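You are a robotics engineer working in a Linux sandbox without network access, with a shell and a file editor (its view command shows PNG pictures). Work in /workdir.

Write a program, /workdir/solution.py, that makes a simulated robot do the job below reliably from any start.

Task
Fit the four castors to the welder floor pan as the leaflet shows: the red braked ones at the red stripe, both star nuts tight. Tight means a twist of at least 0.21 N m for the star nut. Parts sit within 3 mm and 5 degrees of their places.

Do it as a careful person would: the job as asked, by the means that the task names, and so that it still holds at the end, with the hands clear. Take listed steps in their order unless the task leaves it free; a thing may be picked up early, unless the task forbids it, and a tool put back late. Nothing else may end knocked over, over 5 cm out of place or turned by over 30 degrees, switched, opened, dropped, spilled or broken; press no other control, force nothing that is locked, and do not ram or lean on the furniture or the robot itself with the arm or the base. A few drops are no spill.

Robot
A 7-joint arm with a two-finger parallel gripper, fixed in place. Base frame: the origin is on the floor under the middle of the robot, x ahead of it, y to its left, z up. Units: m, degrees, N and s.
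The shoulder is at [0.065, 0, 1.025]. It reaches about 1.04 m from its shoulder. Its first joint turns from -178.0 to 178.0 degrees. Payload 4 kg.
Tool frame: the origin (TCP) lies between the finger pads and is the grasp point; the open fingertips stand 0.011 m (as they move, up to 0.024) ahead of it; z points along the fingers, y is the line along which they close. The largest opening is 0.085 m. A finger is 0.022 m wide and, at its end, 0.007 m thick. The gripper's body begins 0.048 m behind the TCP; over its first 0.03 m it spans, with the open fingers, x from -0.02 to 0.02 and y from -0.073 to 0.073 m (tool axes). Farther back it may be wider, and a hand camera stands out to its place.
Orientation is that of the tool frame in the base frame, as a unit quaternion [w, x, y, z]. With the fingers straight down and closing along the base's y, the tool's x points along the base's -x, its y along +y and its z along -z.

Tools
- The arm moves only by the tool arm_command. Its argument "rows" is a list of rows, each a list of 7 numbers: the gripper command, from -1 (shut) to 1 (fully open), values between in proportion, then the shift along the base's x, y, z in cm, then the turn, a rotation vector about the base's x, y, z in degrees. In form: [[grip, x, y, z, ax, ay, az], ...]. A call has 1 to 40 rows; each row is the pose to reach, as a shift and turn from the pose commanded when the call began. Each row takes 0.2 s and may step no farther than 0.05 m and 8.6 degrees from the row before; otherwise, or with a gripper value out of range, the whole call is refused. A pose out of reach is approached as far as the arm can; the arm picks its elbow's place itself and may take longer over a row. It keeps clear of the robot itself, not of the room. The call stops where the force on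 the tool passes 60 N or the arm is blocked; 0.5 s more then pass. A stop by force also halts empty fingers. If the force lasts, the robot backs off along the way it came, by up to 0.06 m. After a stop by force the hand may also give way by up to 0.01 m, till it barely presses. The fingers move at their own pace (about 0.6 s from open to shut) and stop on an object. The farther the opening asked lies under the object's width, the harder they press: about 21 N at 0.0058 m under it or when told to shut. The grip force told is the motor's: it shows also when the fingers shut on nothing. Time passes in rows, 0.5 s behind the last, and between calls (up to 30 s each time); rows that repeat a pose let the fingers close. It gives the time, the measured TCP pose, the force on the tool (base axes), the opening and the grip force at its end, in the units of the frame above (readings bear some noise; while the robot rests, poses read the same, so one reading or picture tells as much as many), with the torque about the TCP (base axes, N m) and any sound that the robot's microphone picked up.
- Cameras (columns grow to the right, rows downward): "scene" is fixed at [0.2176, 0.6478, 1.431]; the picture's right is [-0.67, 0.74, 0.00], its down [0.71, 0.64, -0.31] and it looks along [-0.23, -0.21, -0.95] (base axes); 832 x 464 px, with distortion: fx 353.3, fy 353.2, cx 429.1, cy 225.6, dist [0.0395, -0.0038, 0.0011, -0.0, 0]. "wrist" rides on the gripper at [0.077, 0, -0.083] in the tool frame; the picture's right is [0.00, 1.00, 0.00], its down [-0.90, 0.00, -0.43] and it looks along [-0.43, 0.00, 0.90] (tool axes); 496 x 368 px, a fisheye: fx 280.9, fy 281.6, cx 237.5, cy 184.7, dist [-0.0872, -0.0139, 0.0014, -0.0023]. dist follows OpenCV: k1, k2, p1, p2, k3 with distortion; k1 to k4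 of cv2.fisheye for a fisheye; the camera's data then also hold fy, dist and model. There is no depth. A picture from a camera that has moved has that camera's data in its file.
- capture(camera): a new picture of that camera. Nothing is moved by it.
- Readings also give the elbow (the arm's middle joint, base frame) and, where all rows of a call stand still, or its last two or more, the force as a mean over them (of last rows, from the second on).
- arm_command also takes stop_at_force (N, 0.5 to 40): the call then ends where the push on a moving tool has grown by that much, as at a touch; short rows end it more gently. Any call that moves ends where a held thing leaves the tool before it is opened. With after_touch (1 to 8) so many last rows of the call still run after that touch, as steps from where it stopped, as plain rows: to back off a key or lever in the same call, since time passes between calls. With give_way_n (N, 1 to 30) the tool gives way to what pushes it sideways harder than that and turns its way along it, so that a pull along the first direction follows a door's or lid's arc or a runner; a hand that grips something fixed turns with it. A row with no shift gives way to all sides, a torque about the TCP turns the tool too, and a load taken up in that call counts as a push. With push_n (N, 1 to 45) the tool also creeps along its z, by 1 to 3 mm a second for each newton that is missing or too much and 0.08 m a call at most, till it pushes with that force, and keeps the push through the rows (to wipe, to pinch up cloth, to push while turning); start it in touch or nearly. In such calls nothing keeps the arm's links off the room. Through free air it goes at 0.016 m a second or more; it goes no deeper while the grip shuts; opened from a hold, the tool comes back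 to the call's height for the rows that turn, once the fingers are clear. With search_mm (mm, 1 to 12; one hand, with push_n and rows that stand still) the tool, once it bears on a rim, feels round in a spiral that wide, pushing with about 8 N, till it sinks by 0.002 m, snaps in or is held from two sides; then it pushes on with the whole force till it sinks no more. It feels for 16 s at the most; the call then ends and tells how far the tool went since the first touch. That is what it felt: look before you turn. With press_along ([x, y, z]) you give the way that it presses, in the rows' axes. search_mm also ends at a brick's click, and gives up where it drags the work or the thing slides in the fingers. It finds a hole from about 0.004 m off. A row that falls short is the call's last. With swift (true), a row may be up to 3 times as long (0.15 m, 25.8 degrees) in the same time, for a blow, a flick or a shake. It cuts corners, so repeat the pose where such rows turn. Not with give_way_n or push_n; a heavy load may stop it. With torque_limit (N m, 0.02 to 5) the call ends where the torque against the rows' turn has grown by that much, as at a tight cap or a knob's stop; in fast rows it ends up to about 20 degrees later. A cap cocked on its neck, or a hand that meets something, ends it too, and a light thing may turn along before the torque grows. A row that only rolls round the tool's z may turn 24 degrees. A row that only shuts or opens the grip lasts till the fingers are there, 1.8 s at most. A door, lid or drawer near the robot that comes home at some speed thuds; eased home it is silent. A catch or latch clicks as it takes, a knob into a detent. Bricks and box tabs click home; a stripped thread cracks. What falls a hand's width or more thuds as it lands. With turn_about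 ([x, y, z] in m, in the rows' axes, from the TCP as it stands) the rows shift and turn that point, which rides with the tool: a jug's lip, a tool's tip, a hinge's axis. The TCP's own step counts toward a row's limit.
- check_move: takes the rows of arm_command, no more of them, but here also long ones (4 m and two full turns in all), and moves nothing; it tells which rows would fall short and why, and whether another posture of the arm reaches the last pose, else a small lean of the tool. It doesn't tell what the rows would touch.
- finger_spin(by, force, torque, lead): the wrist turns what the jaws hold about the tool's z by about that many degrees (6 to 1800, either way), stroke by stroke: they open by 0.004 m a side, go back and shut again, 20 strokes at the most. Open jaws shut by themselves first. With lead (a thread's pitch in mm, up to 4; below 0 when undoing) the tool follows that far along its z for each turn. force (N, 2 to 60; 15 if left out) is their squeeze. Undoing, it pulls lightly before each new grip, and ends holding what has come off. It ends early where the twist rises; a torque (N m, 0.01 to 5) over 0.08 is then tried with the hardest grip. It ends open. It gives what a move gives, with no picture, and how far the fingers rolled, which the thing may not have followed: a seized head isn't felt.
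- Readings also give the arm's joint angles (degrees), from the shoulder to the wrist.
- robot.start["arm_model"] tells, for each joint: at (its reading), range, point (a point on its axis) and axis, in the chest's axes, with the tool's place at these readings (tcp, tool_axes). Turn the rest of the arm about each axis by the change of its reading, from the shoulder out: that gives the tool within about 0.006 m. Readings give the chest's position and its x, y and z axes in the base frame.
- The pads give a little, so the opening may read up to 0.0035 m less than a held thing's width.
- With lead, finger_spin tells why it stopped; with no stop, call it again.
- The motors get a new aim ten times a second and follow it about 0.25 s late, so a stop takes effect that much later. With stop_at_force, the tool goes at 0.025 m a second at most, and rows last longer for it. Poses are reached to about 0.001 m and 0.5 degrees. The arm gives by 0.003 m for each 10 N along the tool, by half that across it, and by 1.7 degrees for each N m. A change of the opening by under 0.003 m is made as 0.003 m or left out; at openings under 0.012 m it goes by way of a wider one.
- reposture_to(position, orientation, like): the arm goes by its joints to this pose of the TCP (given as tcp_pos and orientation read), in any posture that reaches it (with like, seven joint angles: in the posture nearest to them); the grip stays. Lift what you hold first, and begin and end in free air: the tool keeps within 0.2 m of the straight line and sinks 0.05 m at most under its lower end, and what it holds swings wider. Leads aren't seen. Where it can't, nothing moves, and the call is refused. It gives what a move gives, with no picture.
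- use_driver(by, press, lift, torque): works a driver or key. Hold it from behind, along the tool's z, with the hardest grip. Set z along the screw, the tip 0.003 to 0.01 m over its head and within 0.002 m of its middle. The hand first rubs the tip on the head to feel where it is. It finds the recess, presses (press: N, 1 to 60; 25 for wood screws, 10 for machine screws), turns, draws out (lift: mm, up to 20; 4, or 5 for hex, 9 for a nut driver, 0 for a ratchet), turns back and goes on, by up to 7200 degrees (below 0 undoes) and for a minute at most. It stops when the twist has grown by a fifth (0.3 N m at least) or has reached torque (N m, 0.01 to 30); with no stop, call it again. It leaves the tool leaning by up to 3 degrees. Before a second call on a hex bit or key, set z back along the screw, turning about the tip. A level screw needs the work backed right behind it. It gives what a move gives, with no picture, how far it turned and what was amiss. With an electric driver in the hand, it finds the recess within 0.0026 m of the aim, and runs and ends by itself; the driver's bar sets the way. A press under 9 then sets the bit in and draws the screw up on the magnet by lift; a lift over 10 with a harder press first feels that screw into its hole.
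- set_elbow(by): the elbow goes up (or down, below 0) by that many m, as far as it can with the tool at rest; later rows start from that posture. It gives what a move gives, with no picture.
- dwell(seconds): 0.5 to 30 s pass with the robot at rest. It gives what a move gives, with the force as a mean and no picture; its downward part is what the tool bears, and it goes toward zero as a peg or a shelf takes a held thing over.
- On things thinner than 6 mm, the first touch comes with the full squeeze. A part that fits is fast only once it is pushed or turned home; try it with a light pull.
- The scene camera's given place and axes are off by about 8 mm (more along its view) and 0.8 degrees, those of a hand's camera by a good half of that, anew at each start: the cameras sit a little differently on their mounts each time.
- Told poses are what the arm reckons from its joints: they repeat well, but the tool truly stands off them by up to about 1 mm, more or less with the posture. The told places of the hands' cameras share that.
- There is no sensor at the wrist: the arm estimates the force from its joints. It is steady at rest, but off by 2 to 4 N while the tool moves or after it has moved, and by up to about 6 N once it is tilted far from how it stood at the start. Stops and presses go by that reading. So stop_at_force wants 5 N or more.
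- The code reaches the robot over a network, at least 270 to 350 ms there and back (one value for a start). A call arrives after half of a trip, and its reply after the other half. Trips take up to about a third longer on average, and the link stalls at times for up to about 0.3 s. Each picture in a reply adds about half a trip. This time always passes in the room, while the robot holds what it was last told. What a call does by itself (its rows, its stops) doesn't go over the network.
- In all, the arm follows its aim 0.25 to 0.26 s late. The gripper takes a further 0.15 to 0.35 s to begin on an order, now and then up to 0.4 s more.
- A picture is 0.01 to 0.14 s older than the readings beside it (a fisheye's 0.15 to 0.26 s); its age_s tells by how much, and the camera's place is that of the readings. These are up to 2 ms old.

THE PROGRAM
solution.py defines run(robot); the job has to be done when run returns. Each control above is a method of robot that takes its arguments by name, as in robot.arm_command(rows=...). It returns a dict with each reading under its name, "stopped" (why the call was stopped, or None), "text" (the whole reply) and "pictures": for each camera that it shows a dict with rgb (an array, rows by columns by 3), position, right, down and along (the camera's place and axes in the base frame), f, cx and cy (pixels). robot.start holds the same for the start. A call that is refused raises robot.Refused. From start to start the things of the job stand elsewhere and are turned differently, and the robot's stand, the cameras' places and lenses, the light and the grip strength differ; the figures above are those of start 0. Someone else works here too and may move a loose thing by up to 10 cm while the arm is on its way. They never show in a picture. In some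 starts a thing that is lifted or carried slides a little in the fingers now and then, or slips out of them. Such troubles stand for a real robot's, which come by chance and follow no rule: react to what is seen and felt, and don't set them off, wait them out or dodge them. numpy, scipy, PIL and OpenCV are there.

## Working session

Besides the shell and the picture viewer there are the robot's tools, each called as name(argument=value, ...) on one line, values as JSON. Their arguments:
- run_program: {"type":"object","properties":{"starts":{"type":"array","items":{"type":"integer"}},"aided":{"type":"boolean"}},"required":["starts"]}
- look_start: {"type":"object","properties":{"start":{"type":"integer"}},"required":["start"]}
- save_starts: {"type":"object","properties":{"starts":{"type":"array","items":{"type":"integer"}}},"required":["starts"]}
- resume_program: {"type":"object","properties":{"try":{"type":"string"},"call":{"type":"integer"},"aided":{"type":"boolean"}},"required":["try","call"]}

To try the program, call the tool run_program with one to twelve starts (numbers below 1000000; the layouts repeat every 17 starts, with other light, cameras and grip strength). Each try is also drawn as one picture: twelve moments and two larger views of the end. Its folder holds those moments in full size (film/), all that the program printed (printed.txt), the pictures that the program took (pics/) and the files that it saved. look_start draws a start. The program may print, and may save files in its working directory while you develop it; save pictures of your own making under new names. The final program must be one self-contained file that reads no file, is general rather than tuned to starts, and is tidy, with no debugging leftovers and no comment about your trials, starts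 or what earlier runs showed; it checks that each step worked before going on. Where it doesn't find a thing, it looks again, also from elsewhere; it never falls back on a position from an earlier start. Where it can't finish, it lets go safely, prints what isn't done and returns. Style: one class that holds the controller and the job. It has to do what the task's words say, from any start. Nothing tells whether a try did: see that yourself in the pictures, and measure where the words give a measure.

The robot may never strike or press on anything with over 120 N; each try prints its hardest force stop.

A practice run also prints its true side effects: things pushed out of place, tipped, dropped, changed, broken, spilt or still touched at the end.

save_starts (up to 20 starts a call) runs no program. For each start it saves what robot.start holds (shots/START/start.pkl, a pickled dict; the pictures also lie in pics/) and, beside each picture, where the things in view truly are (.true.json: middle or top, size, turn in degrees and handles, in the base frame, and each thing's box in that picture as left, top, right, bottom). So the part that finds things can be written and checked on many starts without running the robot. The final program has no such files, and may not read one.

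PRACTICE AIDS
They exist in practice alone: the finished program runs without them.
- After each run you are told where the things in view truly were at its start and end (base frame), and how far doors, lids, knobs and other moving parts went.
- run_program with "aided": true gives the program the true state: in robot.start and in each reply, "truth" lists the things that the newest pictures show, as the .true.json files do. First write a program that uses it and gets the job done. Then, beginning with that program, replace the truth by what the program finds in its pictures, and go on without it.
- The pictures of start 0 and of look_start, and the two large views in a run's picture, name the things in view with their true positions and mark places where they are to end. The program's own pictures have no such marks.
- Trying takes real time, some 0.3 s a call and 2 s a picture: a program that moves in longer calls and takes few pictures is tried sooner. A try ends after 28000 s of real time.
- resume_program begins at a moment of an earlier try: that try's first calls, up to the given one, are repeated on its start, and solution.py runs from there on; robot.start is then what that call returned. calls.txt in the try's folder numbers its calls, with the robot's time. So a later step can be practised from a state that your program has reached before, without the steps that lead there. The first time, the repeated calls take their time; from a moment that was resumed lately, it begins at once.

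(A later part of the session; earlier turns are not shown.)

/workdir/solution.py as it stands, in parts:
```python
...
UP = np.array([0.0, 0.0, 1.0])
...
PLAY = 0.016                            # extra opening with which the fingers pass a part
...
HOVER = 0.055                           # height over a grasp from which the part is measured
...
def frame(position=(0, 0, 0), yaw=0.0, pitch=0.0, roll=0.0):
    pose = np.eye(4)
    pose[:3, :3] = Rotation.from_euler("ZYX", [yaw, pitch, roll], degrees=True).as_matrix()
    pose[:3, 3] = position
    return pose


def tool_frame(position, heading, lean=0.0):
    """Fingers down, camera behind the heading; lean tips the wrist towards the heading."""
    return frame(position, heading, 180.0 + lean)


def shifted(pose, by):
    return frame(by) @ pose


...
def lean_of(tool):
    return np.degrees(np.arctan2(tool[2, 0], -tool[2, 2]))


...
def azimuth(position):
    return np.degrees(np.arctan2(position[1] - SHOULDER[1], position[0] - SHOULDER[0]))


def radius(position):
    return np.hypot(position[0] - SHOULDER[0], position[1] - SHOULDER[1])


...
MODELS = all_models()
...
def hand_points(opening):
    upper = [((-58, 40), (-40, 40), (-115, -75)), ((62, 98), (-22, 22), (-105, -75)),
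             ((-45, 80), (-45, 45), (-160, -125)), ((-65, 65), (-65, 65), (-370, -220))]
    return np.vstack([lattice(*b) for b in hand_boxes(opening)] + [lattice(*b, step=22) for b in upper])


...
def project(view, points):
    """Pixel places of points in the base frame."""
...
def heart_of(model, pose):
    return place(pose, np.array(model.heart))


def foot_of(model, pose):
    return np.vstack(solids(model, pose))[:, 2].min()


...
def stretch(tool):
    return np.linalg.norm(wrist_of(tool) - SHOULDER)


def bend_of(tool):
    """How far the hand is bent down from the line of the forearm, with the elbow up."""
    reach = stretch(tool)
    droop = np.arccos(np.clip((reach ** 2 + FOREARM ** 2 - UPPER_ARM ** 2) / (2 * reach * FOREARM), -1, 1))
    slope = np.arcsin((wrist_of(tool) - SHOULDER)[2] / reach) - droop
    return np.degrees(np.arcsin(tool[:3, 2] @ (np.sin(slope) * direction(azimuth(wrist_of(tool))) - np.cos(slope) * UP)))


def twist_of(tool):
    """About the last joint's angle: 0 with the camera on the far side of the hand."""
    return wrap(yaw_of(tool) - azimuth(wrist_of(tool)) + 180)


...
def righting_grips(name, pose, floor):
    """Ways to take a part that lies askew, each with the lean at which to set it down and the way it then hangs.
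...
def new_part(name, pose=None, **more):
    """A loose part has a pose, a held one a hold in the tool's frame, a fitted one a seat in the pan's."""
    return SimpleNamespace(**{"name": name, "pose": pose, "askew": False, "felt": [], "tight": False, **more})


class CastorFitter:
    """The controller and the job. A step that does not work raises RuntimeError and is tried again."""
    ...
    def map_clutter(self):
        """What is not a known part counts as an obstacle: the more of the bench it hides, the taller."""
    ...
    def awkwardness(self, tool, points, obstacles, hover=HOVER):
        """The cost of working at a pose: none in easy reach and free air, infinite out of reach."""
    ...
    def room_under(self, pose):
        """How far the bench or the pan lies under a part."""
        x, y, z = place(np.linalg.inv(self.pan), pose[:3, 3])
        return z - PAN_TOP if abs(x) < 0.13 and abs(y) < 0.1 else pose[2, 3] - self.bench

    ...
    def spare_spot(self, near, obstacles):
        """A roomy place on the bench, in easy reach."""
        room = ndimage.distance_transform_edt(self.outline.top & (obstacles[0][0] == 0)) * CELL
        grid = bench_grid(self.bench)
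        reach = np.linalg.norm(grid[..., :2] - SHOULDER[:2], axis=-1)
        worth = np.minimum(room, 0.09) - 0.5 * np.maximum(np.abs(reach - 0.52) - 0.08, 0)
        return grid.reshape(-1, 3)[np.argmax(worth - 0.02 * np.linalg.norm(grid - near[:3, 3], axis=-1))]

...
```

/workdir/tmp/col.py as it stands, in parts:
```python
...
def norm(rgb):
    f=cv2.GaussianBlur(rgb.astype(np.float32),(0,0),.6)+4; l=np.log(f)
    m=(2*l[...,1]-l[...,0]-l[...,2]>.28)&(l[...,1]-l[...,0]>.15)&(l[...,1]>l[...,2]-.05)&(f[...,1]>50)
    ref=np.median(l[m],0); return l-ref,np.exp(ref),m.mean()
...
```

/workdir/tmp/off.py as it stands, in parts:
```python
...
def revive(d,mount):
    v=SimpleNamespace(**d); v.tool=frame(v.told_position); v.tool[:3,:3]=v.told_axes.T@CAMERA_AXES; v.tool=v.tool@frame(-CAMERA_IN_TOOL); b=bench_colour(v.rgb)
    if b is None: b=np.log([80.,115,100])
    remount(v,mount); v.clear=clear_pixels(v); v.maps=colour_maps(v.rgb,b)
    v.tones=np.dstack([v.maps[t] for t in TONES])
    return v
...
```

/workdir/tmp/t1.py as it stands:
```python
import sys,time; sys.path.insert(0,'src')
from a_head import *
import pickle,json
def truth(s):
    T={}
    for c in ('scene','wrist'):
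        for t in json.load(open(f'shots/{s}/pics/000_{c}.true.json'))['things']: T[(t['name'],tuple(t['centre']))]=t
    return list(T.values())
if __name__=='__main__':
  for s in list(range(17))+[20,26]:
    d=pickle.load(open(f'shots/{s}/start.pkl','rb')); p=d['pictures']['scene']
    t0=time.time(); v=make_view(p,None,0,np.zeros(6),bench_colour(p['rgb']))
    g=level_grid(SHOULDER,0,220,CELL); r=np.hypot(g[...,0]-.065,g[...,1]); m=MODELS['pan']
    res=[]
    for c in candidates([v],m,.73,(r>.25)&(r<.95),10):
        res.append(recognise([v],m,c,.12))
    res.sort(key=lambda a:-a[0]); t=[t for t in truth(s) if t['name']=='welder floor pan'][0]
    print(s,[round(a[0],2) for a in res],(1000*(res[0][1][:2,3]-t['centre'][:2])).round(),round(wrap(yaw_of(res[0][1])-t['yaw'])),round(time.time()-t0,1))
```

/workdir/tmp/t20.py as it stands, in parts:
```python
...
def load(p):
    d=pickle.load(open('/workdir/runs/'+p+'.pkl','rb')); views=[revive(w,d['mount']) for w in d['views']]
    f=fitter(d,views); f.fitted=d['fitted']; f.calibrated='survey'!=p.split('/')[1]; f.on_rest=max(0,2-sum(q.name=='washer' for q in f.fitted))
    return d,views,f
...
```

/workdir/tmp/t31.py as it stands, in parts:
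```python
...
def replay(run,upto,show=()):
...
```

```bash
cd /workdir && cat src/z_dev.py src/z_exp.py; cat tmp/t31.py; cat tmp/ed.py; cat tmp/lg.sh; sed -n 316,347p src/a_head.py
```

```text
class Spy:
    def __init__(self, robot):
        self._r, self.truth = robot, None

    def __getattr__(self, name):
        thing = getattr(self._r, name)
        if name in ("start", "Refused"):
            return thing

        def call(**args):
            reply = thing(**args)
            if name == "capture":
                self.truth = reply.get("truth")
            if reply.get("stopped") and "changed by as much" not in reply["stopped"]:
                print("  stop:", round(reply["time_s"]), reply["stopped"][:110])
            sounds = [l for l in reply["text"].split("\n") if "sound" in l or "heard" in l]
            if sounds:
                print("  sound:", round(reply.get("time_s", 0)), sounds)
            return reply
        return call


class Dev(CastorFitter):
    count = 0

    def log(self, what, view, name, pose, score, share, count, was):
        import pickle
        d = np.linalg.inv(was) @ pose
        d_world = (pose[:3, 3] - was[:3, 3]) / MM
        Dev.count += 1
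        t = self.robot.truth
        t = (t["things"] if isinstance(t, dict) else t) or []
        true_name, dz = {"pan": ("welder floor pan", .0265), "washer": ("wide washer", .001), "clamp bar": (name, .0085),
                         "star nut": (name, .0065)}.get(name, (name, .0025))
        near = sorted((x for x in t if x["name"] == true_name), key=lambda x: np.linalg.norm(x["centre"] - pose[:3, 3]))
        err = f"err {((pose[:3, 3] + dz * UP - near[0]['centre']) / MM).round(1)}" if near else ""
        print(f"  {Dev.count} t{self.reply['time_s']:.0f} {what} {name[:6]} sc {score:.3f} sh {share:.2f} n {count} d {d_world.round(1)} {yaw_of(d):.1f} {err}")
        pickle.dump(dict(what=what, name=name, pose=pose, was=was, mount=self.mount, pan=self.pan, truth=t,
                         view={k: v for k, v in vars(view).items() if k not in ("maps", "tones", "clear")}),
                    open(f"v{Dev.count:03d}.pkl", "wb"))

    def inspected(self, name, views, score, pose, askew):
        import pickle
        Dev.count += 1
        t = self.robot.truth
        t = (t["things"] if isinstance(t, dict) else t) or []
        heart = heart_of(MODELS[name], pose)
        near = sorted((x for x in t if x["name"] == name + " wheel" * (name in CASTORS)), key=lambda x: np.linalg.norm(x["centre"] - heart))
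        body = sorted((x for x in t if x["name"] == name), key=lambda x: np.linalg.norm(x["centre"] - heart))
        err = f"err {((heart - near[0]['centre']) / MM).round(1)} true tilt {body[0]['tilt'] if body else None}" if near else ""
        print(f"INSPECT {Dev.count} t{self.reply['time_s']:.0f} {name[:6]} sc {score:.2f} askew {askew} tilt {tilt_of(pose):.0f} foot {(foot_of(MODELS[name], pose) - self.bench) / MM:.0f} {err}")
        pickle.dump(dict(name=name, pose=pose, mount=self.mount, pan=self.pan, bench=self.bench, truth=t, fitted=self.fitted, loose=self.loose,
                         views=[{k: v for k, v in vars(w).items() if k not in ("maps", "tones", "clear")} for w in views]), open(f"insp{Dev.count:03d}.pkl", "wb"))

    def take_stock(self, views):
        import pickle
        pickle.dump(dict(mount=self.mount, pan=self.pan, truth=self.robot.truth, fitted=self.fitted, loose=self.loose, misses=self.misses, last_held=self.last_held, views=[{k: v for k, v in vars(w).items()
                    if k not in ("maps", "tones", "clear")} for w in views]), open(f"survey{Dev.count or ''}.pkl", "wb"))
        super().take_stock(views)
        print("stock", Dev.count, [(p.name[:6], round(getattr(p, "score", 0), 2)) for p in self.loose])


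def run(robot):
    import contextlib, traceback
    with open("log.txt", "w", buffering=1) as out, contextlib.redirect_stdout(out):
        try:
            Dev(Spy(robot)).work()
        except Exception:
            print("CRASH", traceback.format_exc())
    print(" | ".join(l.strip()[:60] for l in open("log.txt") if l.startswith(("SETBACK", "CRASH", "DONE", "NOT")))[:300])


class Spy:
    def __init__(self, robot):
        self._r, self.truth = robot, None

    def __getattr__(self, name):
        thing = getattr(self._r, name)
        if name in ("start", "Refused"):
            return thing

        def call(**args):
            reply = thing(**args)
            if name == "capture":
                self.truth = reply.get("truth")
            if reply.get("stopped") and "changed by as much" not in reply["stopped"]:
                print("  stop:", round(reply["time_s"]), reply["stopped"][:110])
            sounds = [l for l in reply["text"].split("\n") if "sound" in l or "heard" in l]
            if sounds:
                print("  sound:", round(reply.get("time_s", 0)), sounds)
            return reply
        return call


class Dev(CastorFitter):
    count = 0

    def log(self, what, view, name, pose, score, share, count, was):
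        import pickle
        d = np.linalg.inv(was) @ pose
        d_world = (pose[:3, 3] - was[:3, 3]) / MM
        Dev.count += 1
        t = self.robot.truth
        t = (t["things"] if isinstance(t, dict) else t) or []
        true_name, dz = {"pan": ("welder floor pan", .0265), "washer": ("wide washer", .001), "clamp bar": (name, .0085),
                         "star nut": (name, .0065)}.get(name, (name, .0025))
        near = sorted((x for x in t if x["name"] == true_name), key=lambda x: np.linalg.norm(x["centre"] - pose[:3, 3]))
        err = f"err {((pose[:3, 3] + dz * UP - near[0]['centre']) / MM).round(1)}" if near else ""
        print(f"  {Dev.count} t{self.reply['time_s']:.0f} {what} {name[:6]} sc {score:.3f} sh {share:.2f} n {count} d {d_world.round(1)} {yaw_of(d):.1f} {err}")
        pickle.dump(dict(what=what, name=name, pose=pose, was=was, mount=self.mount, pan=self.pan, truth=t,
                         view={k: v for k, v in vars(view).items() if k not in ("maps", "tones", "clear")}),
                    open(f"v{Dev.count:03d}.pkl", "wb"))

    def inspected(self, name, views, score, pose, askew):
        import pickle
        Dev.count += 1
        t = self.robot.truth
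        t = (t["things"] if isinstance(t, dict) else t) or []
        heart = heart_of(MODELS[name], pose)
        near = sorted((x for x in t if x["name"] == name + " wheel" * (name in CASTORS)), key=lambda x: np.linalg.norm(x["centre"] - heart))
        body = sorted((x for x in t if x["name"] == name), key=lambda x: np.linalg.norm(x["centre"] - heart))
        err = f"err {((heart - near[0]['centre']) / MM).round(1)} true tilt {body[0]['tilt'] if body else None}" if near else ""
        print(f"INSPECT {Dev.count} t{self.reply['time_s']:.0f} {name[:6]} sc {score:.2f} askew {askew} tilt {tilt_of(pose):.0f} foot {(foot_of(MODELS[name], pose) - self.bench) / MM:.0f} {err}")
        pickle.dump(dict(name=name, pose=pose, mount=self.mount, pan=self.pan, bench=self.bench, truth=t, fitted=self.fitted, loose=self.loose,
                         views=[{k: v for k, v in vars(w).items() if k not in ("maps", "tones", "clear")} for w in views]), open(f"insp{Dev.count:03d}.pkl", "wb"))

    def take_stock(self, views):
        import pickle
        pickle.dump(dict(mount=self.mount, pan=self.pan, truth=self.robot.truth, fitted=self.fitted, loose=self.loose, misses=self.misses, last_held=self.last_held, views=[{k: v for k, v in vars(w).items()
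                    if k not in ("maps", "tones", "clear")} for w in views]), open(f"survey{Dev.count or ''}.pkl", "wb"))
        super().take_stock(views)
        print("stock", Dev.count, [(p.name[:6], round(getattr(p, "score", 0), 2)) for p in self.loose])


class Drop(Dev):
    drops = {}

    def tighten(self, nut):
        nut.tight = True

    def skimming(self, poses):
        out = super().skimming(poses)
        return [at_height(p, min(p[2, 3] + 0.012 * (k + 1), max(p[2, 3], self.cruising(p)[2, 3]))) for k, p in enumerate(out)] if HIGH(self) and self.doomed else out

    def pick(self, part, grip):
        import random
        self.rng = getattr(self, "rng", None) or random.Random(int(self.pan[0, 3] * 1e6))
        super().pick(part, grip)
        self.doomed = self.drops.get(part.name, 0) < (2 if part.name in CASTORS else 1)

    def lift(self, part, hold):
        self.doomed = False
        super().lift(part, hold)

    def line_up(self, seat, entry):
        if self.doomed:
            self.doomed_at = self.rng.uniform(0.15, 1.0) * apart(self.tool, self.carrying_to(self.pan @ seat))
            self.doomed_from = self.tool
        super().line_up(seat, entry)

    def send(self, poses, widths=None, **options):
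        if self.held and getattr(self, "doomed", False) and getattr(self, "doomed_at", None):
            far = [k for k, p in enumerate(poses) if apart(p, self.doomed_from) > self.doomed_at - 0.005]
            if far:
                k = far[0]
                poses = poses[:k + 2] + poses[:k + 2][-1:] * 2
                name, self.doomed_at, self.doomed = self.held.name, None, False
                self.drops[name] = self.drops.get(name, 0) + 1
                super().send(poses, [0.0] * max(k - 2, 0) + [self.opening + 0.004] * 40)
                print("DROP", name, "height", round(((self.tool @ self.held.hold)[2, 3] - self.bench) / MM), "in pan", (place(np.linalg.inv(self.pan), self.tool[:3, 3])[:2] / MM).round())
                self.jaws(0.0)
                raise RuntimeError("dropped")
        super().send(poses, widths, **options)


def HIGH(f):
    return int(f.pan[0, 3] * 1e5) % 2


MOST_SETBACKS = 22


def run(robot):
    import contextlib, traceback
    with open("log.txt", "w", buffering=1) as out, contextlib.redirect_stdout(out):
        try:
            Drop(Spy(robot)).work()
        except Exception:
            print("CRASH", traceback.format_exc())
    print(" | ".join(l.strip()[8:50] for l in open("log.txt") if l.startswith(("SETBACK", "CRASH")) and "dropped" not in l)[:200], open("log.txt").readlines()[-1][:60])
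from t20 import *
import glob,re
def replay(run,upto,show=()):
    fs=sorted(glob.glob(f'/workdir/runs/{run}/survey*.pkl'),key=lambda p:int(re.search(r'survey(\d*)',p).group(1) or 0)); f=None; ims=[]
    for p in fs:
        n=int(re.search(r'survey(\d*)',p).group(1) or 0)
        if n>upto: break
        if n and n not in show: continue
        d=pickle.load(open(p,'rb')); views=[revive(w,d['mount']) for w in d['views']]
        if f is None: f=fitter(d,views)
        f.pan,f.fitted,f.loose,f.misses,f.last_held=d['pan'],d['fitted'],d['loose'],d['misses'],d['last_held']
        f.take_stock(views)
        if n==0: f.foreign=f.clutter; f.calibrated=True
        if n in show: ims.append(chart(f,views,f.pan[:3,3],0.4)); print(n,[(q.name[:6],round(float(q.score),2),q.pose[:3,3].round(3).tolist()) for q in f.loose])
    if ims: cv2.imwrite('m.png',np.hstack(ims)[...,::-1])
    return f,views
if __name__=='__main__':
    f,views=replay(sys.argv[1],max(map(int,sys.argv[2:])),list(map(int,sys.argv[2:])))
    for p in f.lying('washer')*(len(f.fitted)>5): print('washer plan',f.plan_fitting(p).cost)
def sub(path, pairs):
    s=open(path).read()
    for old,new in pairs:
        assert s.count(old)==1,(s.count(old),old)
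        s=s.replace(old,new)
    open(path,'w').write(s)
def between(path,a,b):
    s=open(path).read(); i=s.index(a); return s[i:s.index(b,i)]
A,B,C='/workdir/src/a_head.py','/workdir/src/b_ctrl.py','/workdir/src/c_job.py'
for d in "$@"; do echo "== $d"; grep -v "^  [0-9]\|^felt\|^stock\| down: \| cost .* twists \|^SETBACK [0-9]* dropped" /workdir/runs/$d/log.txt | cut -c1-${W:-130}; done
    rays = view.position - points
    return view.focal[0] ** 2 * np.maximum(rays[..., 2], 0) / np.linalg.norm(rays, axis=-1) ** 3


def draw(view, model, pose, middle, cells, step):
    """The model's pieces as the view would show them on a level grid round the middle."""
    canvas = np.zeros((2 * cells + 1,) * 2, np.uint8)
    for number, (_, points, *facing) in enumerate(model.pieces, 1):
        if facing and (pose[:3, :3] @ facing[0]) @ (view.position - pose[:3, 3]) < 0.015:
            continue
        rays = place(pose, points) - view.position
        flat = view.position[:2] + rays[:, :2] * ((middle[2] - view.position[2]) / rays[:, 2:]) - middle[:2]
        outline = cv2.convexHull(np.rint((flat / step + cells) * 16).astype(np.int32))
        cv2.fillConvexPoly(canvas, outline, number, shift=4)
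    return canvas


def match(views, model, poses, span, step):
    """The best of the poses, each shifted by up to span, and how well it fits (up to 1)."""
    names = [piece[0] for piece in model.pieces]
    colours = sorted(set(names) - {"any"})
    slots = np.array([-1] + [colours.index(n) if n != "any" else -1 for n in names])
    middle, slack = np.mean([heart_of(model, pose) for pose in poses], 0), int(round(span / step))
    extent = max(np.hypot(*piece[1][:, :2].T).max() for piece in model.pieces)
    cells = int((1.1 * extent + 0.8 * model.height) / step) + 4
    grid = level_grid(middle, middle[2], cells + slack, step)
    halo = np.ones((2 * max(2, int(0.003 / step)) + 1,) * 2, np.uint8)
    layers = []
    for view in views:
        pixels = project(view, grid)
        clear = sample(view.clear, pixels)
        maps = [sample(view.maps[c], pixels) for c in colours]
```

```bash
cd /workdir && for s in 47 50 54 57; do W=120 sh tmp/lg.sh 025_start$s | head -12; ls runs/025_start$s/*.pkl | grep -v "/v[0-9]" | head -8 | tr '\n' ' '; echo; done; cat tmp/t17.py | head -30; cat tmp/t20.py | head -30; cat tmp/off.py
```

```text
== 025_start47
DROP braked castor height 100 in pan [-13.  38.]
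INSPECT 4 t176 braked sc 0.90 askew True tilt 108 foot 19 err [-1.  -0.6 -0.6] true tilt 98
SETBACK 176 the fallen braked castor cannot be reached
INSPECT 6 t274 braked sc 0.90 askew True tilt 107 foot 19 err [-1.  -0.2 -0.6] true tilt 98
SETBACK 274 the fallen braked castor cannot be reached
INSPECT 8 t373 braked sc 0.91 askew True tilt 108 foot 19 err [-1.  -0.2 -0.6] true tilt 98
SETBACK 373 the fallen braked castor cannot be reached
INSPECT 10 t471 braked sc 0.90 askew True tilt 113 foot 17 err [-1.  -0.2 -0.6] true tilt 98
SETBACK 471 the fallen braked castor cannot be reached
INSPECT 12 t558 braked sc 0.90 askew True tilt 108 foot 19 err [-1.  -0.2 -0.6] true tilt 98
SETBACK 558 the fallen braked castor cannot be reached
runs/025_start47/insp004.pkl runs/025_start47/insp006.pkl runs/025_start47/insp008.pkl runs/025_start47/insp010.pkl runs/025_start47/insp012.pkl runs/025_start47/insp014.pkl runs/025_start47/insp016.pkl runs/025_start47/insp018.pkl 
== 025_start50
DROP braked castor height 100 in pan [-52. 125.]
DROP braked castor height 101 in pan [-90. -73.]
INSPECT 9 t238 braked sc 0.84 askew True tilt 126 foot -2 err [-1.4  1.8 -1.6] true tilt 123
SETBACK 238 the fallen braked castor cannot be reached
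INSPECT 13 t339 braked sc 0.84 askew True tilt 125 foot -2 err [-1.   2.2 -1.6] true tilt 123
SETBACK 339 the fallen braked castor cannot be reached
INSPECT 17 t436 braked sc 0.84 askew True tilt 127 foot -3 err [-1.4  1.4 -1.6] true tilt 123
SETBACK 436 the fallen braked castor cannot be reached
INSPECT 21 t536 braked sc 0.84 askew True tilt 127 foot -3 err [-1.   1.4 -1.6] true tilt 123
SETBACK 536 the fallen braked castor cannot be reached
INSPECT 25 t624 braked sc 0.84 askew True tilt 125 foot -2 err [-1.   1.4 -1.6] true tilt 123
runs/025_start50/insp009.pkl runs/025_start50/insp013.pkl runs/025_start50/insp017.pkl runs/025_start50/insp021.pkl runs/025_start50/insp025.pkl runs/025_start50/insp029.pkl runs/025_start50/insp033.pkl runs/025_start50/insp037.pkl 
== 025_start54
DROP braked castor height 100 in pan [-106.  -95.]
DROP braked castor height 82 in pan [-112. -117.]
INSPECT 7 t241 braked sc 0.84 askew True tilt 129 foot -6 err [ 1.2 -1.4  0.4] true tilt 103
SETBACK 241 the fallen braked castor cannot be reached
INSPECT 9 t340 braked sc 0.84 askew True tilt 129 foot -7 err [ 1.2 -1.4 -0.6] true tilt 103
SETBACK 340 the fallen braked castor cannot be reached
INSPECT 11 t437 braked sc 0.84 askew True tilt 129 foot -7 err [ 1.2 -1.4 -0.6] true tilt 103
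SETBACK 437 the fallen braked castor cannot be reached
INSPECT 13 t534 braked sc 0.82 askew True tilt 115 foot -4 err [ 1.2 -0.2 -0.6] true tilt 103
SETBACK 534 the fallen braked castor cannot be reached
INSPECT 15 t624 braked sc 0.84 askew True tilt 121 foot -5 err [ 1.2 -0.6 -0.6] true tilt 103
runs/025_start54/insp007.pkl runs/025_start54/insp009.pkl runs/025_start54/insp011.pkl runs/025_start54/insp013.pkl runs/025_start54/insp015.pkl runs/025_start54/insp017.pkl runs/025_start54/insp019.pkl runs/025_start54/insp021.pkl 
== 025_start57
DROP braked castor height 63 in pan [-156.   50.]
DROP braked castor height 100 in pan [-90.  73.]
INSPECT 9 t264 braked sc 0.79 askew True tilt 116 foot -6 err [-0.8 -1.8 -2.6] true tilt 102
SETBACK 264 the fallen braked castor cannot be reached
INSPECT 13 t372 braked sc 0.80 askew True tilt 116 foot -4 err [ 0.  -1.  -0.6] true tilt 102
SETBACK 372 the fallen braked castor cannot be reached
INSPECT 17 t478 braked sc 0.80 askew True tilt 99 foot -6 err [ 0.  -1.  -2.6] true tilt 102
SETBACK 478 the fallen braked castor cannot be reached
INSPECT 21 t576 braked sc 0.80 askew True tilt 121 foot -6 err [-0.4 -1.  -0.6] true tilt 102
SETBACK 576 the fallen braked castor cannot be reached
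INSPECT 25 t678 braked sc 0.80 askew True tilt 99 foot -6 err [ 0.  -1.  -2.6] true tilt 102
runs/025_start57/insp009.pkl runs/025_start57/insp013.pkl runs/025_start57/insp017.pkl runs/025_start57/insp021.pkl runs/025_start57/insp025.pkl runs/025_start57/insp029.pkl runs/025_start57/insp033.pkl runs/025_start57/insp037.pkl 
# offline stock check on all recorded first surveys
from off import *
import glob, io, contextlib, solution as S
S.CastorFitter.log=lambda *a: None
def fitter(d,views):
    f=S.CastorFitter.__new__(S.CastorFitter); f.pan=d['pan']; f.bench=d['pan'][2,3]; f.mount=d['mount']; f.loose=[]; f.fitted=[]; f.misses=[]; f.held=None; f.calibrated=False; f.foreign=relief([])>0; f.clutter=~f.foreign; f.outline=bench_plan(bench_colours(views,f.bench)[0],f.bench)
    return f
if __name__=='__main__':
  for p in sorted(sum((glob.glob(f'/workdir/runs/{r}_start*/survey.pkl') for r in sys.argv[1:]),[])):
    d=pickle.load(open(p,'rb')); views=[revive(w,d['mount']) for w in d['views']]; s=int(p.split('start')[1].split('/')[0])%17
    f=fitter(d,views); f.take_stock(views)
    T=json.load(open(glob.glob(f'/workdir/shots/{s}/pics/*scene.true.json')[0]))['things']
    out=[]
    for part in f.loose:
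        n={'washer':'wide washer'}.get(part.name,part.name)
        e=min([np.hypot(*(part.pose[:2,3]-x['centre'][:2])) for x in T if x['name']==n] or [-1])
        out.append(f"{part.name[:2]}{part.score:.2f}"+('' if 0<=e<.006 else f'!{e*1000:.0f}'))
    print(p.split('/')[3],len(out),' '.join(out))
from t17 import *
def load(p):
    d=pickle.load(open('/workdir/runs/'+p+'.pkl','rb')); views=[revive(w,d['mount']) for w in d['views']]
    f=fitter(d,views); f.fitted=d['fitted']; f.calibrated='survey'!=p.split('/')[1]; f.on_rest=max(0,2-sum(q.name=='washer' for q in f.fitted))
    return d,views,f
def chart(f,views,c,half=0.33):
    g=S.level_grid(c,f.bench,165,half/165); tot=0;seen=1e-6
    for v in views:
        px=S.project(v,g); w=S.sample(v.clear,px)*S.sharpness(v,g)**2; tot=tot+w[...,None]*S.sample(v.rgb,px); seen=seen+w
    im=(tot/seen[...,None]).astype(np.uint8); st=S.at_cells(f.strange,g)
    e=(st>0)&~ndimage.binary_erosion(st>0); im[e]=(255,0,255)
    for p in f.loose:
        x,y=((p.pose[:2,3]-c[:2])/(half/165)+165).astype(int); cv2.circle(im,(x,y),9,(0,255,255),1)
    return cv2.resize(im[::-1],None,fx=1.5,fy=1.5)
if __name__=='__main__':
  ims=[]
  for p in sys.argv[1:]:
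    d,views,f=load(p); f.take_stock(views)
    print(p,[(q.name[:6],round(q.score,2),q.pose[:2,3].round(3).tolist()) for q in f.loose if 'nut' in q.name or 'rest' in q.name])
    ims.append(chart(f,views,f.pan[:3,3]))
  ims+=[ims[0]*0]*(-len(ims)%3)
  cv2.imwrite('m.png',np.vstack([np.hstack(ims[i:i+3]) for i in range(0,len(ims),3)])[...,::-1])
import sys,time; sys.path.insert(0,'/workdir/src'); sys.path.insert(0,'/workdir'); sys.path.insert(0,'/workdir/tmp')
from a_head import *
import pickle,json
from t1 import truth
from lib import grid as tile, save
def revive(d,mount):
    v=SimpleNamespace(**d); v.tool=frame(v.told_position); v.tool[:3,:3]=v.told_axes.T@CAMERA_AXES; v.tool=v.tool@frame(-CAMERA_IN_TOOL); b=bench_colour(v.rgb)
    if b is None: b=np.log([80.,115,100])
    remount(v,mount); v.clear=clear_pixels(v); v.maps=colour_maps(v.rgb,b)
    v.tones=np.dstack([v.maps[t] for t in TONES])
    return v
def survey(s,run='007'):
    d=pickle.load(open(f'/workdir/runs/{run}_start{s}/survey.pkl','rb'))
    return d['mount'],d['pan'],[revive(w,d['mount']) for w in d['views']]
def overlay(v,model,pose,scale=3,half=None,col=(255,0,255)):
    im=cv2.resize(v.rgb,None,fx=scale,fy=scale,interpolation=cv2.INTER_CUBIC)
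    p,_,_=edge_points(v,model,pose); px=(project(v,place(pose,p))+.5)*scale-.5
    for x,y in px: cv2.circle(im,(int(round(x)),int(round(y))),1,col,-1) if half is None else cv2.circle(im,(int(round(x)),int(round(y))),0,col,-1)
    if half:
        c=px.mean(0); im=cv2.getRectSubPix(im,(2*half,2*half),(float(round(c[0]))-.5,float(round(c[1]))-.5))
    return im
```

```bash
cd /workdir/tmp && cat > t40.py <<'EOF'
from t31 import *
import solution as S
cases=[(47,4),(50,9),(54,7),(57,9)]
ims=[]
for s,k in cases:
    run=f'025_start{s}'
    d=pickle.load(open(f'/workdir/runs/{run}/insp{k:03d}.pkl','rb'))
    vs=[revive(w,d['mount']) for w in d['views']]
    model=MODELS[d['name']]; heart=heart_of(model,d['pose'])
    row=[]
    for v in vs:
        im=cv2.resize(v.rgb,None,fx=3,fy=3,interpolation=cv2.INTER_CUBIC)
        c=(project(v,heart)+.5)*3-.5
        row.append(cv2.getRectSubPix(im,(420,420),(float(c[0]),float(c[1]))))
    ims.append(np.hstack(row))
    T=d['truth']; T=T['things'] if isinstance(T,dict) else T
    print(s,'heart',heart.round(3),'r',round(S.radius(heart),3),'az',round(S.azimuth(heart)),'top dir',round(np.degrees(np.arctan2(d['pose'][1,2],d['pose'][0,2]))),'axle',d['pose'][:3,1].round(2),'trail',d['pose'][:3,0].round(2),'bench',round(d['bench'],4))
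    for x in T:
        if x['name'].startswith('braked') and np.linalg.norm(x['centre']-heart)<0.06: print('   ',{k:v for k,v in x.items() if k not in('box',)})
cv2.imwrite('m.png',cv2.resize(np.vstack(ims),None,fx=.75,fy=.75,interpolation=cv2.INTER_AREA)[...,::-1])
EOF
python t40.py
```

```text
47 heart [0.452 0.577 0.765] r 0.695 az 56 top dir 31 axle [0.25 0.18 0.95] trail [-0.53  0.85 -0.02] bench 0.7299
    {'name': 'braked castor', 'centre': [0.433, 0.543, 0.775], 'size': [0.05, 0.05, 0.005], 'yaw': -9.0, 'tilt': 98, 'foot_top_z': [0.75, 0.8]}
    {'name': 'braked castor fork', 'centre': [0.441, 0.561, 0.771], 'moves': 'turns', 'axis': [0.16, 0.98, -0.14], 'pivot': [0.434, 0.548, 0.774], 'now': 12.4, 'shut_open': [0.0, 360.0]}
    {'name': 'braked castor wheel', 'centre': [0.453, 0.578, 0.766], 'moves': 'turns', 'axis': [-0.23, -0.1, -0.97], 'pivot': [0.453, 0.578, 0.766], 'now': 2.0, 'shut_open': [0.0, 360.0]}
    {'name': 'braked castor pedal', 'centre': [0.468, 0.546, 0.766], 'moves': 'turns', 'axis': [0.23, 0.1, 0.97], 'pivot': [0.455, 0.549, 0.769], 'now': 0.2, 'shut_open': [0.0, 24.0]}
50 heart [0.327 0.307 0.75 ] r 0.403 az 50 top dir -158 axle [-0.51 -0.31  0.8 ] trail [ 0.42 -0.9  -0.08] bench 0.7308
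    {'name': 'braked castor', 'centre': [0.348, 0.332, 0.774], 'size': [0.05, 0.05, 0.005], 'yaw': -65.0, 'tilt': 123, 'foot_top_z': [0.749, 0.799]}
    {'name': 'braked castor pedal', 'centre': [0.36, 0.3, 0.765], 'moves': 'turns', 'axis': [0.4, 0.38, -0.83], 'pivot': [0.352, 0.311, 0.766], 'now': 0.4, 'shut_open': [0.0, 24.0]}
    {'name': 'braked castor fork', 'centre': [0.337, 0.32, 0.763], 'moves': 'turns', 'axis': [-0.74, -0.41, -0.54], 'pivot': [0.344, 0.33, 0.771], 'now': -14.7, 'shut_open': [0.0, 360.0]}
    {'name': 'braked castor wheel', 'centre': [0.328, 0.305, 0.752], 'moves': 'turns', 'axis': [-0.4, -0.38, 0.83], 'pivot': [0.328, 0.305, 0.752], 'now': -3.6, 'shut_open': [0.0, 360.0]}
54 heart [0.356 0.567 0.747] r 0.637 az 63 top dir -77 axle [ 0.03  0.64 -0.77] trail [-0.98 -0.12 -0.13] bench 0.731
    {'name': 'braked castor', 'centre': [0.352, 0.609, 0.754], 'size': [0.05, 0.05, 0.005], 'yaw': -155.0, 'tilt': 103, 'foot_top_z': [0.729, 0.779]}
    {'name': 'braked castor pedal', 'centre': [0.325, 0.585, 0.756], 'moves': 'turns', 'axis': [0.19, -0.16, 0.97], 'pivot': [0.338, 0.59, 0.754], 'now': 0.1, 'shut_open': [0.0, 24.0]}
    {'name': 'braked castor wheel', 'centre': [0.355, 0.568, 0.747], 'moves': 'turns', 'axis': [-0.19, 0.16, -0.97], 'pivot': [0.355, 0.568, 0.747], 'now': 51.5, 'shut_open': [0.0, 360.0]}
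    {'name': 'braked castor fork', 'centre': [0.355, 0.589, 0.75], 'moves': 'turns', 'axis': [0.41, -0.88, -0.23], 'pivot': [0.354, 0.604, 0.753], 'now': -6.2, 'shut_open': [0.0, 360.0]}
57 heart [0.404 0.281 0.743] r 0.441 az 40 top dir -148 axle [ 0.45  0.1  -0.89] trail [-0.46  0.88 -0.13] bench 0.7301
    {'name': 'braked castor', 'centre': [0.444, 0.288, 0.754], 'size': [0.05, 0.05, 0.005], 'yaw': 117.0, 'tilt': 102, 'foot_top_z': [0.729, 0.779]}
    {'name': 'braked castor pedal', 'centre': [0.42, 0.314, 0.751], 'moves': 'turns', 'axis': [-0.21, -0.05, 0.98], 'pivot': [0.426, 0.302, 0.751], 'now': 0.0, 'shut_open': [0.0, 24.0]}
    {'name': 'braked castor fork', 'centre': [0.425, 0.283, 0.75], 'moves': 'turns', 'axis': [-0.87, -0.45, -0.21], 'pivot': [0.439, 0.285, 0.753], 'now': 3.1, 'shut_open': [0.0, 360.0]}
    {'name': 'braked castor wheel', 'centre': [0.405, 0.283, 0.746], 'moves': 'turns', 'axis': [0.21, 0.05, -0.98], 'pivot': [0.405, 0.283, 0.746], 'now': -95.4, 'shut_open': [0.0, 360.0]}
```

View /workdir/tmp/m.png

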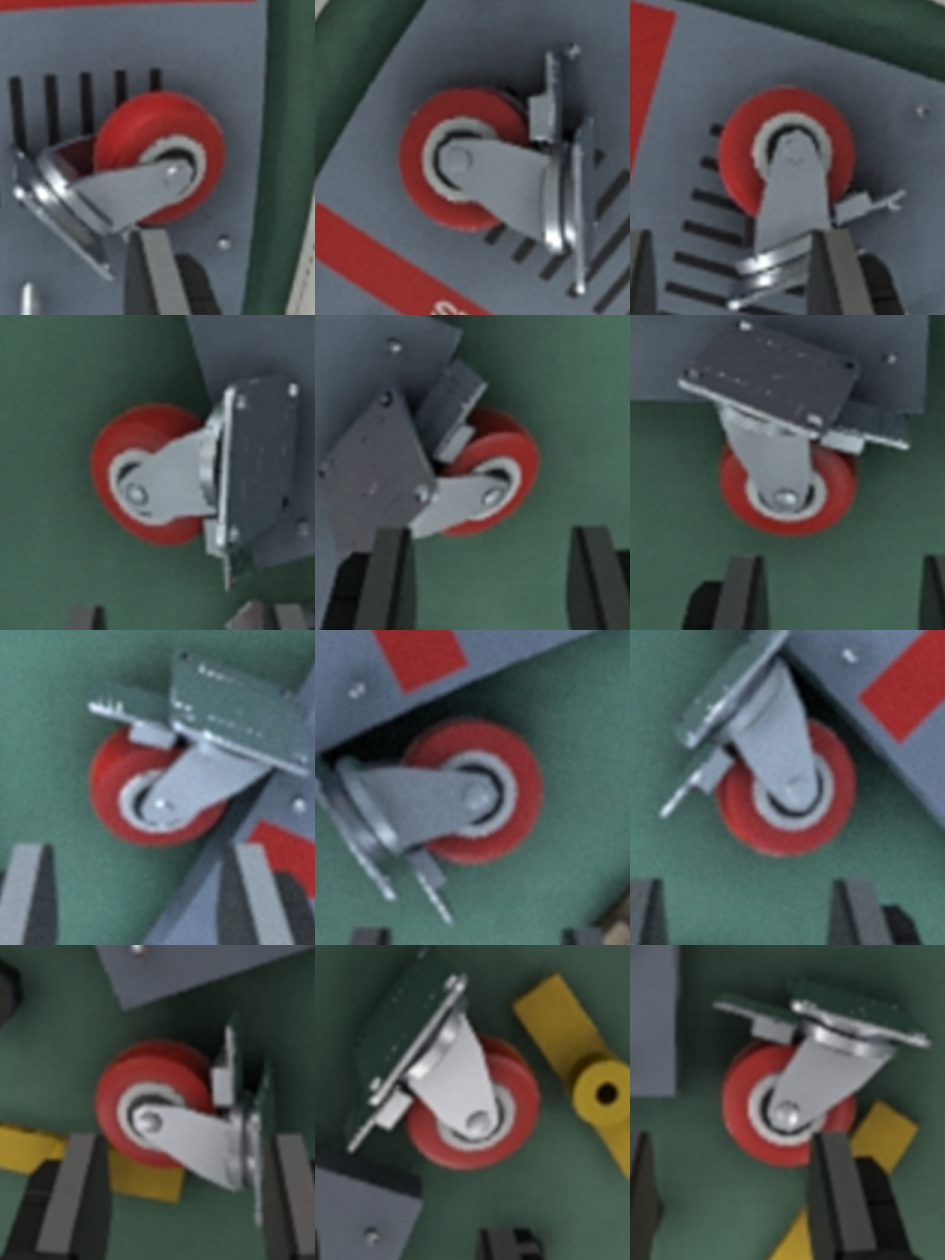

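```bash
cd /workdir/tmp && cat > t41.py <<'EOF'
from t31 import *
import solution as S
cases=[(47,4),(50,9),(54,7),(57,9)]
out=[]
for s,k in cases:
    run=f'025_start{s}'
    d=pickle.load(open(f'/workdir/runs/{run}/insp{k:03d}.pkl','rb'))
    f,_=replay(run,0)
    f.pan,f.fitted,f.loose=d['pan'],d['fitted'],d['loose']
    part=S.new_part(d['name'],d['pose'],askew=True); f.loose=f.loose+[part]; f.map_clutter()
    f.tool=frame((0,0.4,1.0))
    out.append((s,{k:v for k,v in vars(f).items()},part))
pickle.dump(out,open('fallen.pkl','wb'))
EOF
time python t41.py
cat > t42.py <<'EOF'
import sys,pickle; sys.path.insert(0,'/workdir')
import solution as S
from solution import *
for s,v,part in pickle.load(open('fallen.pkl','rb')):
    f=S.CastorFitter.__new__(S.CastorFitter); f.__dict__.update(v)
    model,obstacles=MODELS[part.name],f.obstacles(part)
    spot, heart = f.spare_spot(part.pose, obstacles), heart_of(model, part.pose)
    floor = max(foot_of(model, part.pose), heart[2] - f.room_under(frame(heart)))
    print(s,'spot',spot.round(3),'r',round(radius(spot),2))
    for grip in righting_grips(part.name, part.pose, floor):
        points = hand_points(grip.width + PLAY)
        c=f.awkwardness(grip.tool, points, obstacles)
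        ends=[]
        for twist in range(-90, 91, 45):
            end = tool_frame(spot, azimuth(spot) - 180 + twist, grip.end)
            end = shifted(end, spot - np.r_[heart_of(model, end @ grip.hold)[:2], foot_of(model, end @ grip.hold)])
            ends.append(round(float(f.awkwardness(shifted(end, 0.003 * UP), points, obstacles)),1))
        if round(lean_of(grip.tool))%10==0: print('  lean',round(lean_of(grip.tool)),'tw',round(twist_of(grip.tool)),'st',round(stretch(shifted(grip.tool,HOVER*UP)),3),'bend',round(bend_of(grip.tool)),'c',round(c,1),'end',round(grip.end),ends)
EOF
python t42.py
```

```text
47 spot [0.53  0.375 0.73 ] r 0.6
  lean -50 tw 143 st 0.482 bend -16 c inf end -130 [inf, inf, inf, inf, inf]
  lean -40 tw 145 st 0.516 bend -1 c inf end -120 [inf, inf, inf, inf, inf]
  lean -30 tw 148 st 0.558 bend 16 c 2.4 end -110 [inf, inf, inf, inf, inf]
  lean -20 tw 151 st 0.605 bend 34 c 2.5 end -100 [inf, inf, inf, inf, inf]
  lean -10 tw 153 st 0.655 bend 53 c 2.6 end -90 [inf, inf, inf, inf, inf]
  lean 0 tw 155 st 0.705 bend 74 c 3.2 end -80 [inf, inf, inf, inf, inf]
  lean 10 tw 157 st 0.755 bend 76 c inf end -70 [inf, inf, inf, inf, inf]
  lean 20 tw 158 st 0.803 bend 67 c inf end -60 [inf, inf, inf, inf, inf]
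  lean 30 tw 160 st 0.847 bend 59 c inf end -50 [40.1, inf, inf, inf, 3.1]
  lean 40 tw 161 st 0.888 bend 51 c inf end -40 [40.1, inf, inf, inf, 0.1]
  lean 50 tw 162 st 0.925 bend 43 c inf end -30 [40.2, inf, inf, inf, 0.2]
  lean -50 tw -18 st 0.925 bend 43 c inf end 30 [0.8, 0.0, inf, 40.0, 40.8]
  lean -40 tw -19 st 0.888 bend 51 c inf end 40 [0.9, inf, inf, inf, 40.9]
  lean -30 tw -20 st 0.847 bend 59 c inf end 50 [1.0, inf, inf, inf, 41.0]
  lean -20 tw -22 st 0.803 bend 67 c inf end 60 [1.0, inf, inf, inf, 41.0]
  lean -10 tw -23 st 0.755 bend 76 c inf end 70 [41.1, inf, inf, inf, 41.1]
  lean 0 tw -25 st 0.705 bend 74 c 0.5 end 80 [inf, inf, inf, inf, inf]
  lean 10 tw -27 st 0.655 bend 53 c 0.0 end 90 [inf, inf, inf, inf, inf]
  lean 20 tw -29 st 0.605 bend 34 c 0.0 end 100 [inf, inf, inf, inf, inf]
  lean 30 tw -32 st 0.558 bend 16 c 0.0 end 110 [inf, inf, inf, inf, inf]
  lean 40 tw -35 st 0.516 bend -1 c inf end 120 [inf, inf, inf, inf, inf]
  lean 50 tw -37 st 0.482 bend -16 c inf end 130 [inf, inf, inf, inf, inf]
50 spot [0.2   0.525 0.731] r 0.54
  lean -50 tw -17 st 0.632 bend 75 c inf end -130 [inf, inf, inf, inf, inf]
  lean -40 tw -19 st 0.595 bend 76 c 40.0 end -120 [inf, inf, inf, inf, inf]
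  lean -30 tw -20 st 0.554 bend 67 c 40.0 end -110 [inf, inf, inf, inf, inf]
  lean -20 tw -22 st 0.51 bend 55 c 40.0 end -100 [inf, inf, inf, inf, inf]
  lean -10 tw -25 st 0.464 bend 41 c 40.0 end -90 [inf, inf, inf, inf, inf]
  lean 0 tw -28 st 0.416 bend 27 c 40.0 end -80 [inf, inf, inf, inf, inf]
  lean 10 tw -32 st 0.368 bend 11 c 40.0 end -70 [inf, inf, inf, inf, inf]
  lean 20 tw -38 st 0.321 bend -5 c inf end -60 [inf, inf, inf, inf, inf]
  lean 30 tw -44 st 0.278 bend -22 c inf end -50 [0.1, inf, inf, inf, 0.1]
  lean 40 tw -52 st 0.242 bend -35 c inf end -40 [0.1, 0.5, inf, 0.5, 0.1]
  lean 50 tw -60 st 0.218 bend -40 c inf end -30 [0.1, 0.0, 0.6, 0.0, 0.1]
  lean -50 tw 120 st 0.218 bend -40 c inf end 30 [0.8, 0.0, inf, 0.0, 0.8]
  lean -40 tw 128 st 0.242 bend -35 c inf end 40 [0.9, inf, inf, inf, 0.9]
  lean -30 tw 136 st 0.278 bend -22 c inf end 50 [1.0, inf, inf, inf, 1.0]
  lean -20 tw 142 st 0.321 bend -5 c inf end 60 [1.1, inf, inf, inf, 1.1]
  lean -10 tw 148 st 0.368 bend 11 c 42.4 end 70 [1.2, inf, inf, inf, 1.2]
  lean 0 tw 152 st 0.416 bend 27 c 42.6 end 80 [inf, inf, inf, inf, inf]
  lean 10 tw 155 st 0.464 bend 41 c 42.8 end 90 [inf, inf, inf, inf, inf]
  lean 20 tw 158 st 0.51 bend 55 c 42.9 end 100 [inf, inf, inf, inf, inf]
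  lean 30 tw 160 st 0.554 bend 67 c 43.0 end 110 [inf, inf, inf, inf, inf]
  lean 40 tw 161 st 0.595 bend 76 c inf end 120 [inf, inf, inf, inf, inf]
  lean 50 tw 163 st 0.632 bend 75 c inf end 130 [inf, inf, inf, inf, inf]
54 spot [0.485 0.32  0.731] r 0.53
  lean -50 tw 29 st 0.841 bend 44 c inf end -130 [inf, inf, inf, inf, inf]
  lean -40 tw 31 st 0.807 bend 52 c inf end -120 [inf, inf, inf, inf, inf]
  lean -30 tw 32 st 0.769 bend 60 c inf end -110 [inf, inf, inf, inf, inf]
  lean -20 tw 35 st 0.729 bend 76 c inf end -100 [inf, inf, inf, inf, inf]
  lean -10 tw 37 st 0.687 bend 75 c 40.0 end -90 [inf, inf, inf, inf, inf]
  lean 0 tw 40 st 0.645 bend 59 c 40.0 end -80 [inf, inf, inf, inf, inf]
  lean 10 tw 44 st 0.603 bend 44 c 40.0 end -70 [inf, inf, inf, inf, inf]
  lean 20 tw 47 st 0.563 bend 29 c 40.0 end -60 [inf, inf, inf, inf, inf]
  lean 30 tw 52 st 0.527 bend 16 c 40.0 end -50 [40.1, inf, inf, inf, 0.1]
  lean 40 tw 56 st 0.498 bend 3 c inf end -40 [40.1, 40.1, inf, 0.5, 0.1]
  lean 50 tw 60 st 0.476 bend -7 c inf end -30 [1.3, 0.0, 0.2, 0.0, 0.1]
  lean -50 tw -120 st 0.476 bend -7 c inf end 30 [0.8, 0.0, inf, 0.0, 2.0]
  lean -40 tw -124 st 0.498 bend 3 c inf end 40 [0.9, inf, inf, inf, 40.9]
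  lean -30 tw -128 st 0.527 bend 16 c 41.5 end 50 [1.1, inf, inf, inf, 41.1]
  lean -20 tw -133 st 0.563 bend 29 c 41.7 end 60 [1.1, inf, inf, inf, 41.1]
  lean -10 tw -136 st 0.603 bend 44 c 41.8 end 70 [1.2, inf, inf, inf, 41.2]
  lean 0 tw -140 st 0.645 bend 59 c 42.0 end 80 [inf, inf, inf, inf, inf]
  lean 10 tw -143 st 0.687 bend 75 c 42.1 end 90 [inf, inf, inf, inf, inf]
  lean 20 tw -145 st 0.729 bend 76 c inf end 100 [inf, inf, inf, inf, inf]
  lean 30 tw -148 st 0.769 bend 60 c inf end 110 [inf, inf, inf, inf, inf]
  lean 40 tw -149 st 0.807 bend 52 c inf end 120 [inf, inf, inf, inf, inf]
  lean 50 tw -151 st 0.841 bend 44 c inf end 130 [inf, inf, inf, inf, inf]
57 spot [0.465 0.27  0.73 ] r 0.48
  lean -50 tw -5 st 0.686 bend 69 c inf end -130 [inf, inf, inf, inf, inf]
  lean -40 tw -6 st 0.647 bend 85 c 40.0 end -120 [inf, inf, inf, inf, inf]
  lean -30 tw -6 st 0.603 bend 78 c 40.0 end -110 [inf, inf, inf, inf, inf]
  lean -20 tw -6 st 0.555 bend 63 c 40.0 end -100 [inf, inf, inf, inf, inf]
  lean -10 tw -7 st 0.504 bend 47 c 40.0 end -90 [inf, inf, inf, inf, inf]
  lean 0 tw -8 st 0.451 bend 30 c 40.0 end -80 [inf, inf, inf, inf, inf]
  lean 10 tw -9 st 0.396 bend 12 c 40.0 end -70 [inf, inf, inf, inf, inf]
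  lean 20 tw -11 st 0.341 bend -7 c inf end -60 [inf, inf, inf, inf, inf]
  lean 30 tw -13 st 0.287 bend -29 c inf end -50 [40.0, 40.0, inf, 0.0, 0.4]
  lean 40 tw -15 st 0.238 bend -54 c inf end -40 [40.1, 40.0, 0.2, 0.0, 0.1]
  lean 50 tw -18 st 0.2 bend -75 c inf end -30 [40.1, 40.0, 0.0, 0.0, 0.1]
  lean -50 tw 162 st 0.2 bend -75 c inf end 30 [0.9, inf, inf, inf, 40.9]
  lean -40 tw 165 st 0.238 bend -54 c inf end 40 [1.0, inf, inf, inf, 41.0]
  lean -30 tw 167 st 0.287 bend -29 c inf end 50 [1.1, inf, inf, inf, 41.1]
  lean -20 tw 169 st 0.341 bend -7 c inf end 60 [1.2, inf, inf, inf, 41.2]
  lean -10 tw 171 st 0.396 bend 12 c inf end 70 [41.3, inf, inf, inf, 41.3]
  lean 0 tw 172 st 0.451 bend 30 c inf end 80 [inf, inf, inf, inf, inf]
  lean 10 tw 173 st 0.504 bend 47 c inf end 90 [inf, inf, inf, inf, inf]
  lean 20 tw 174 st 0.555 bend 63 c inf end 100 [inf, inf, inf, inf, inf]
  lean 30 tw 174 st 0.603 bend 78 c inf end 110 [inf, inf, inf, inf, inf]
  lean 40 tw 174 st 0.647 bend 85 c inf end 120 [inf, inf, inf, inf, inf]
  lean 50 tw 175 st 0.686 bend 69 c inf end 130 [inf, inf, inf, inf, inf]
real	1m18.700s
user	1m15.644s
sys	0m3.679s
```

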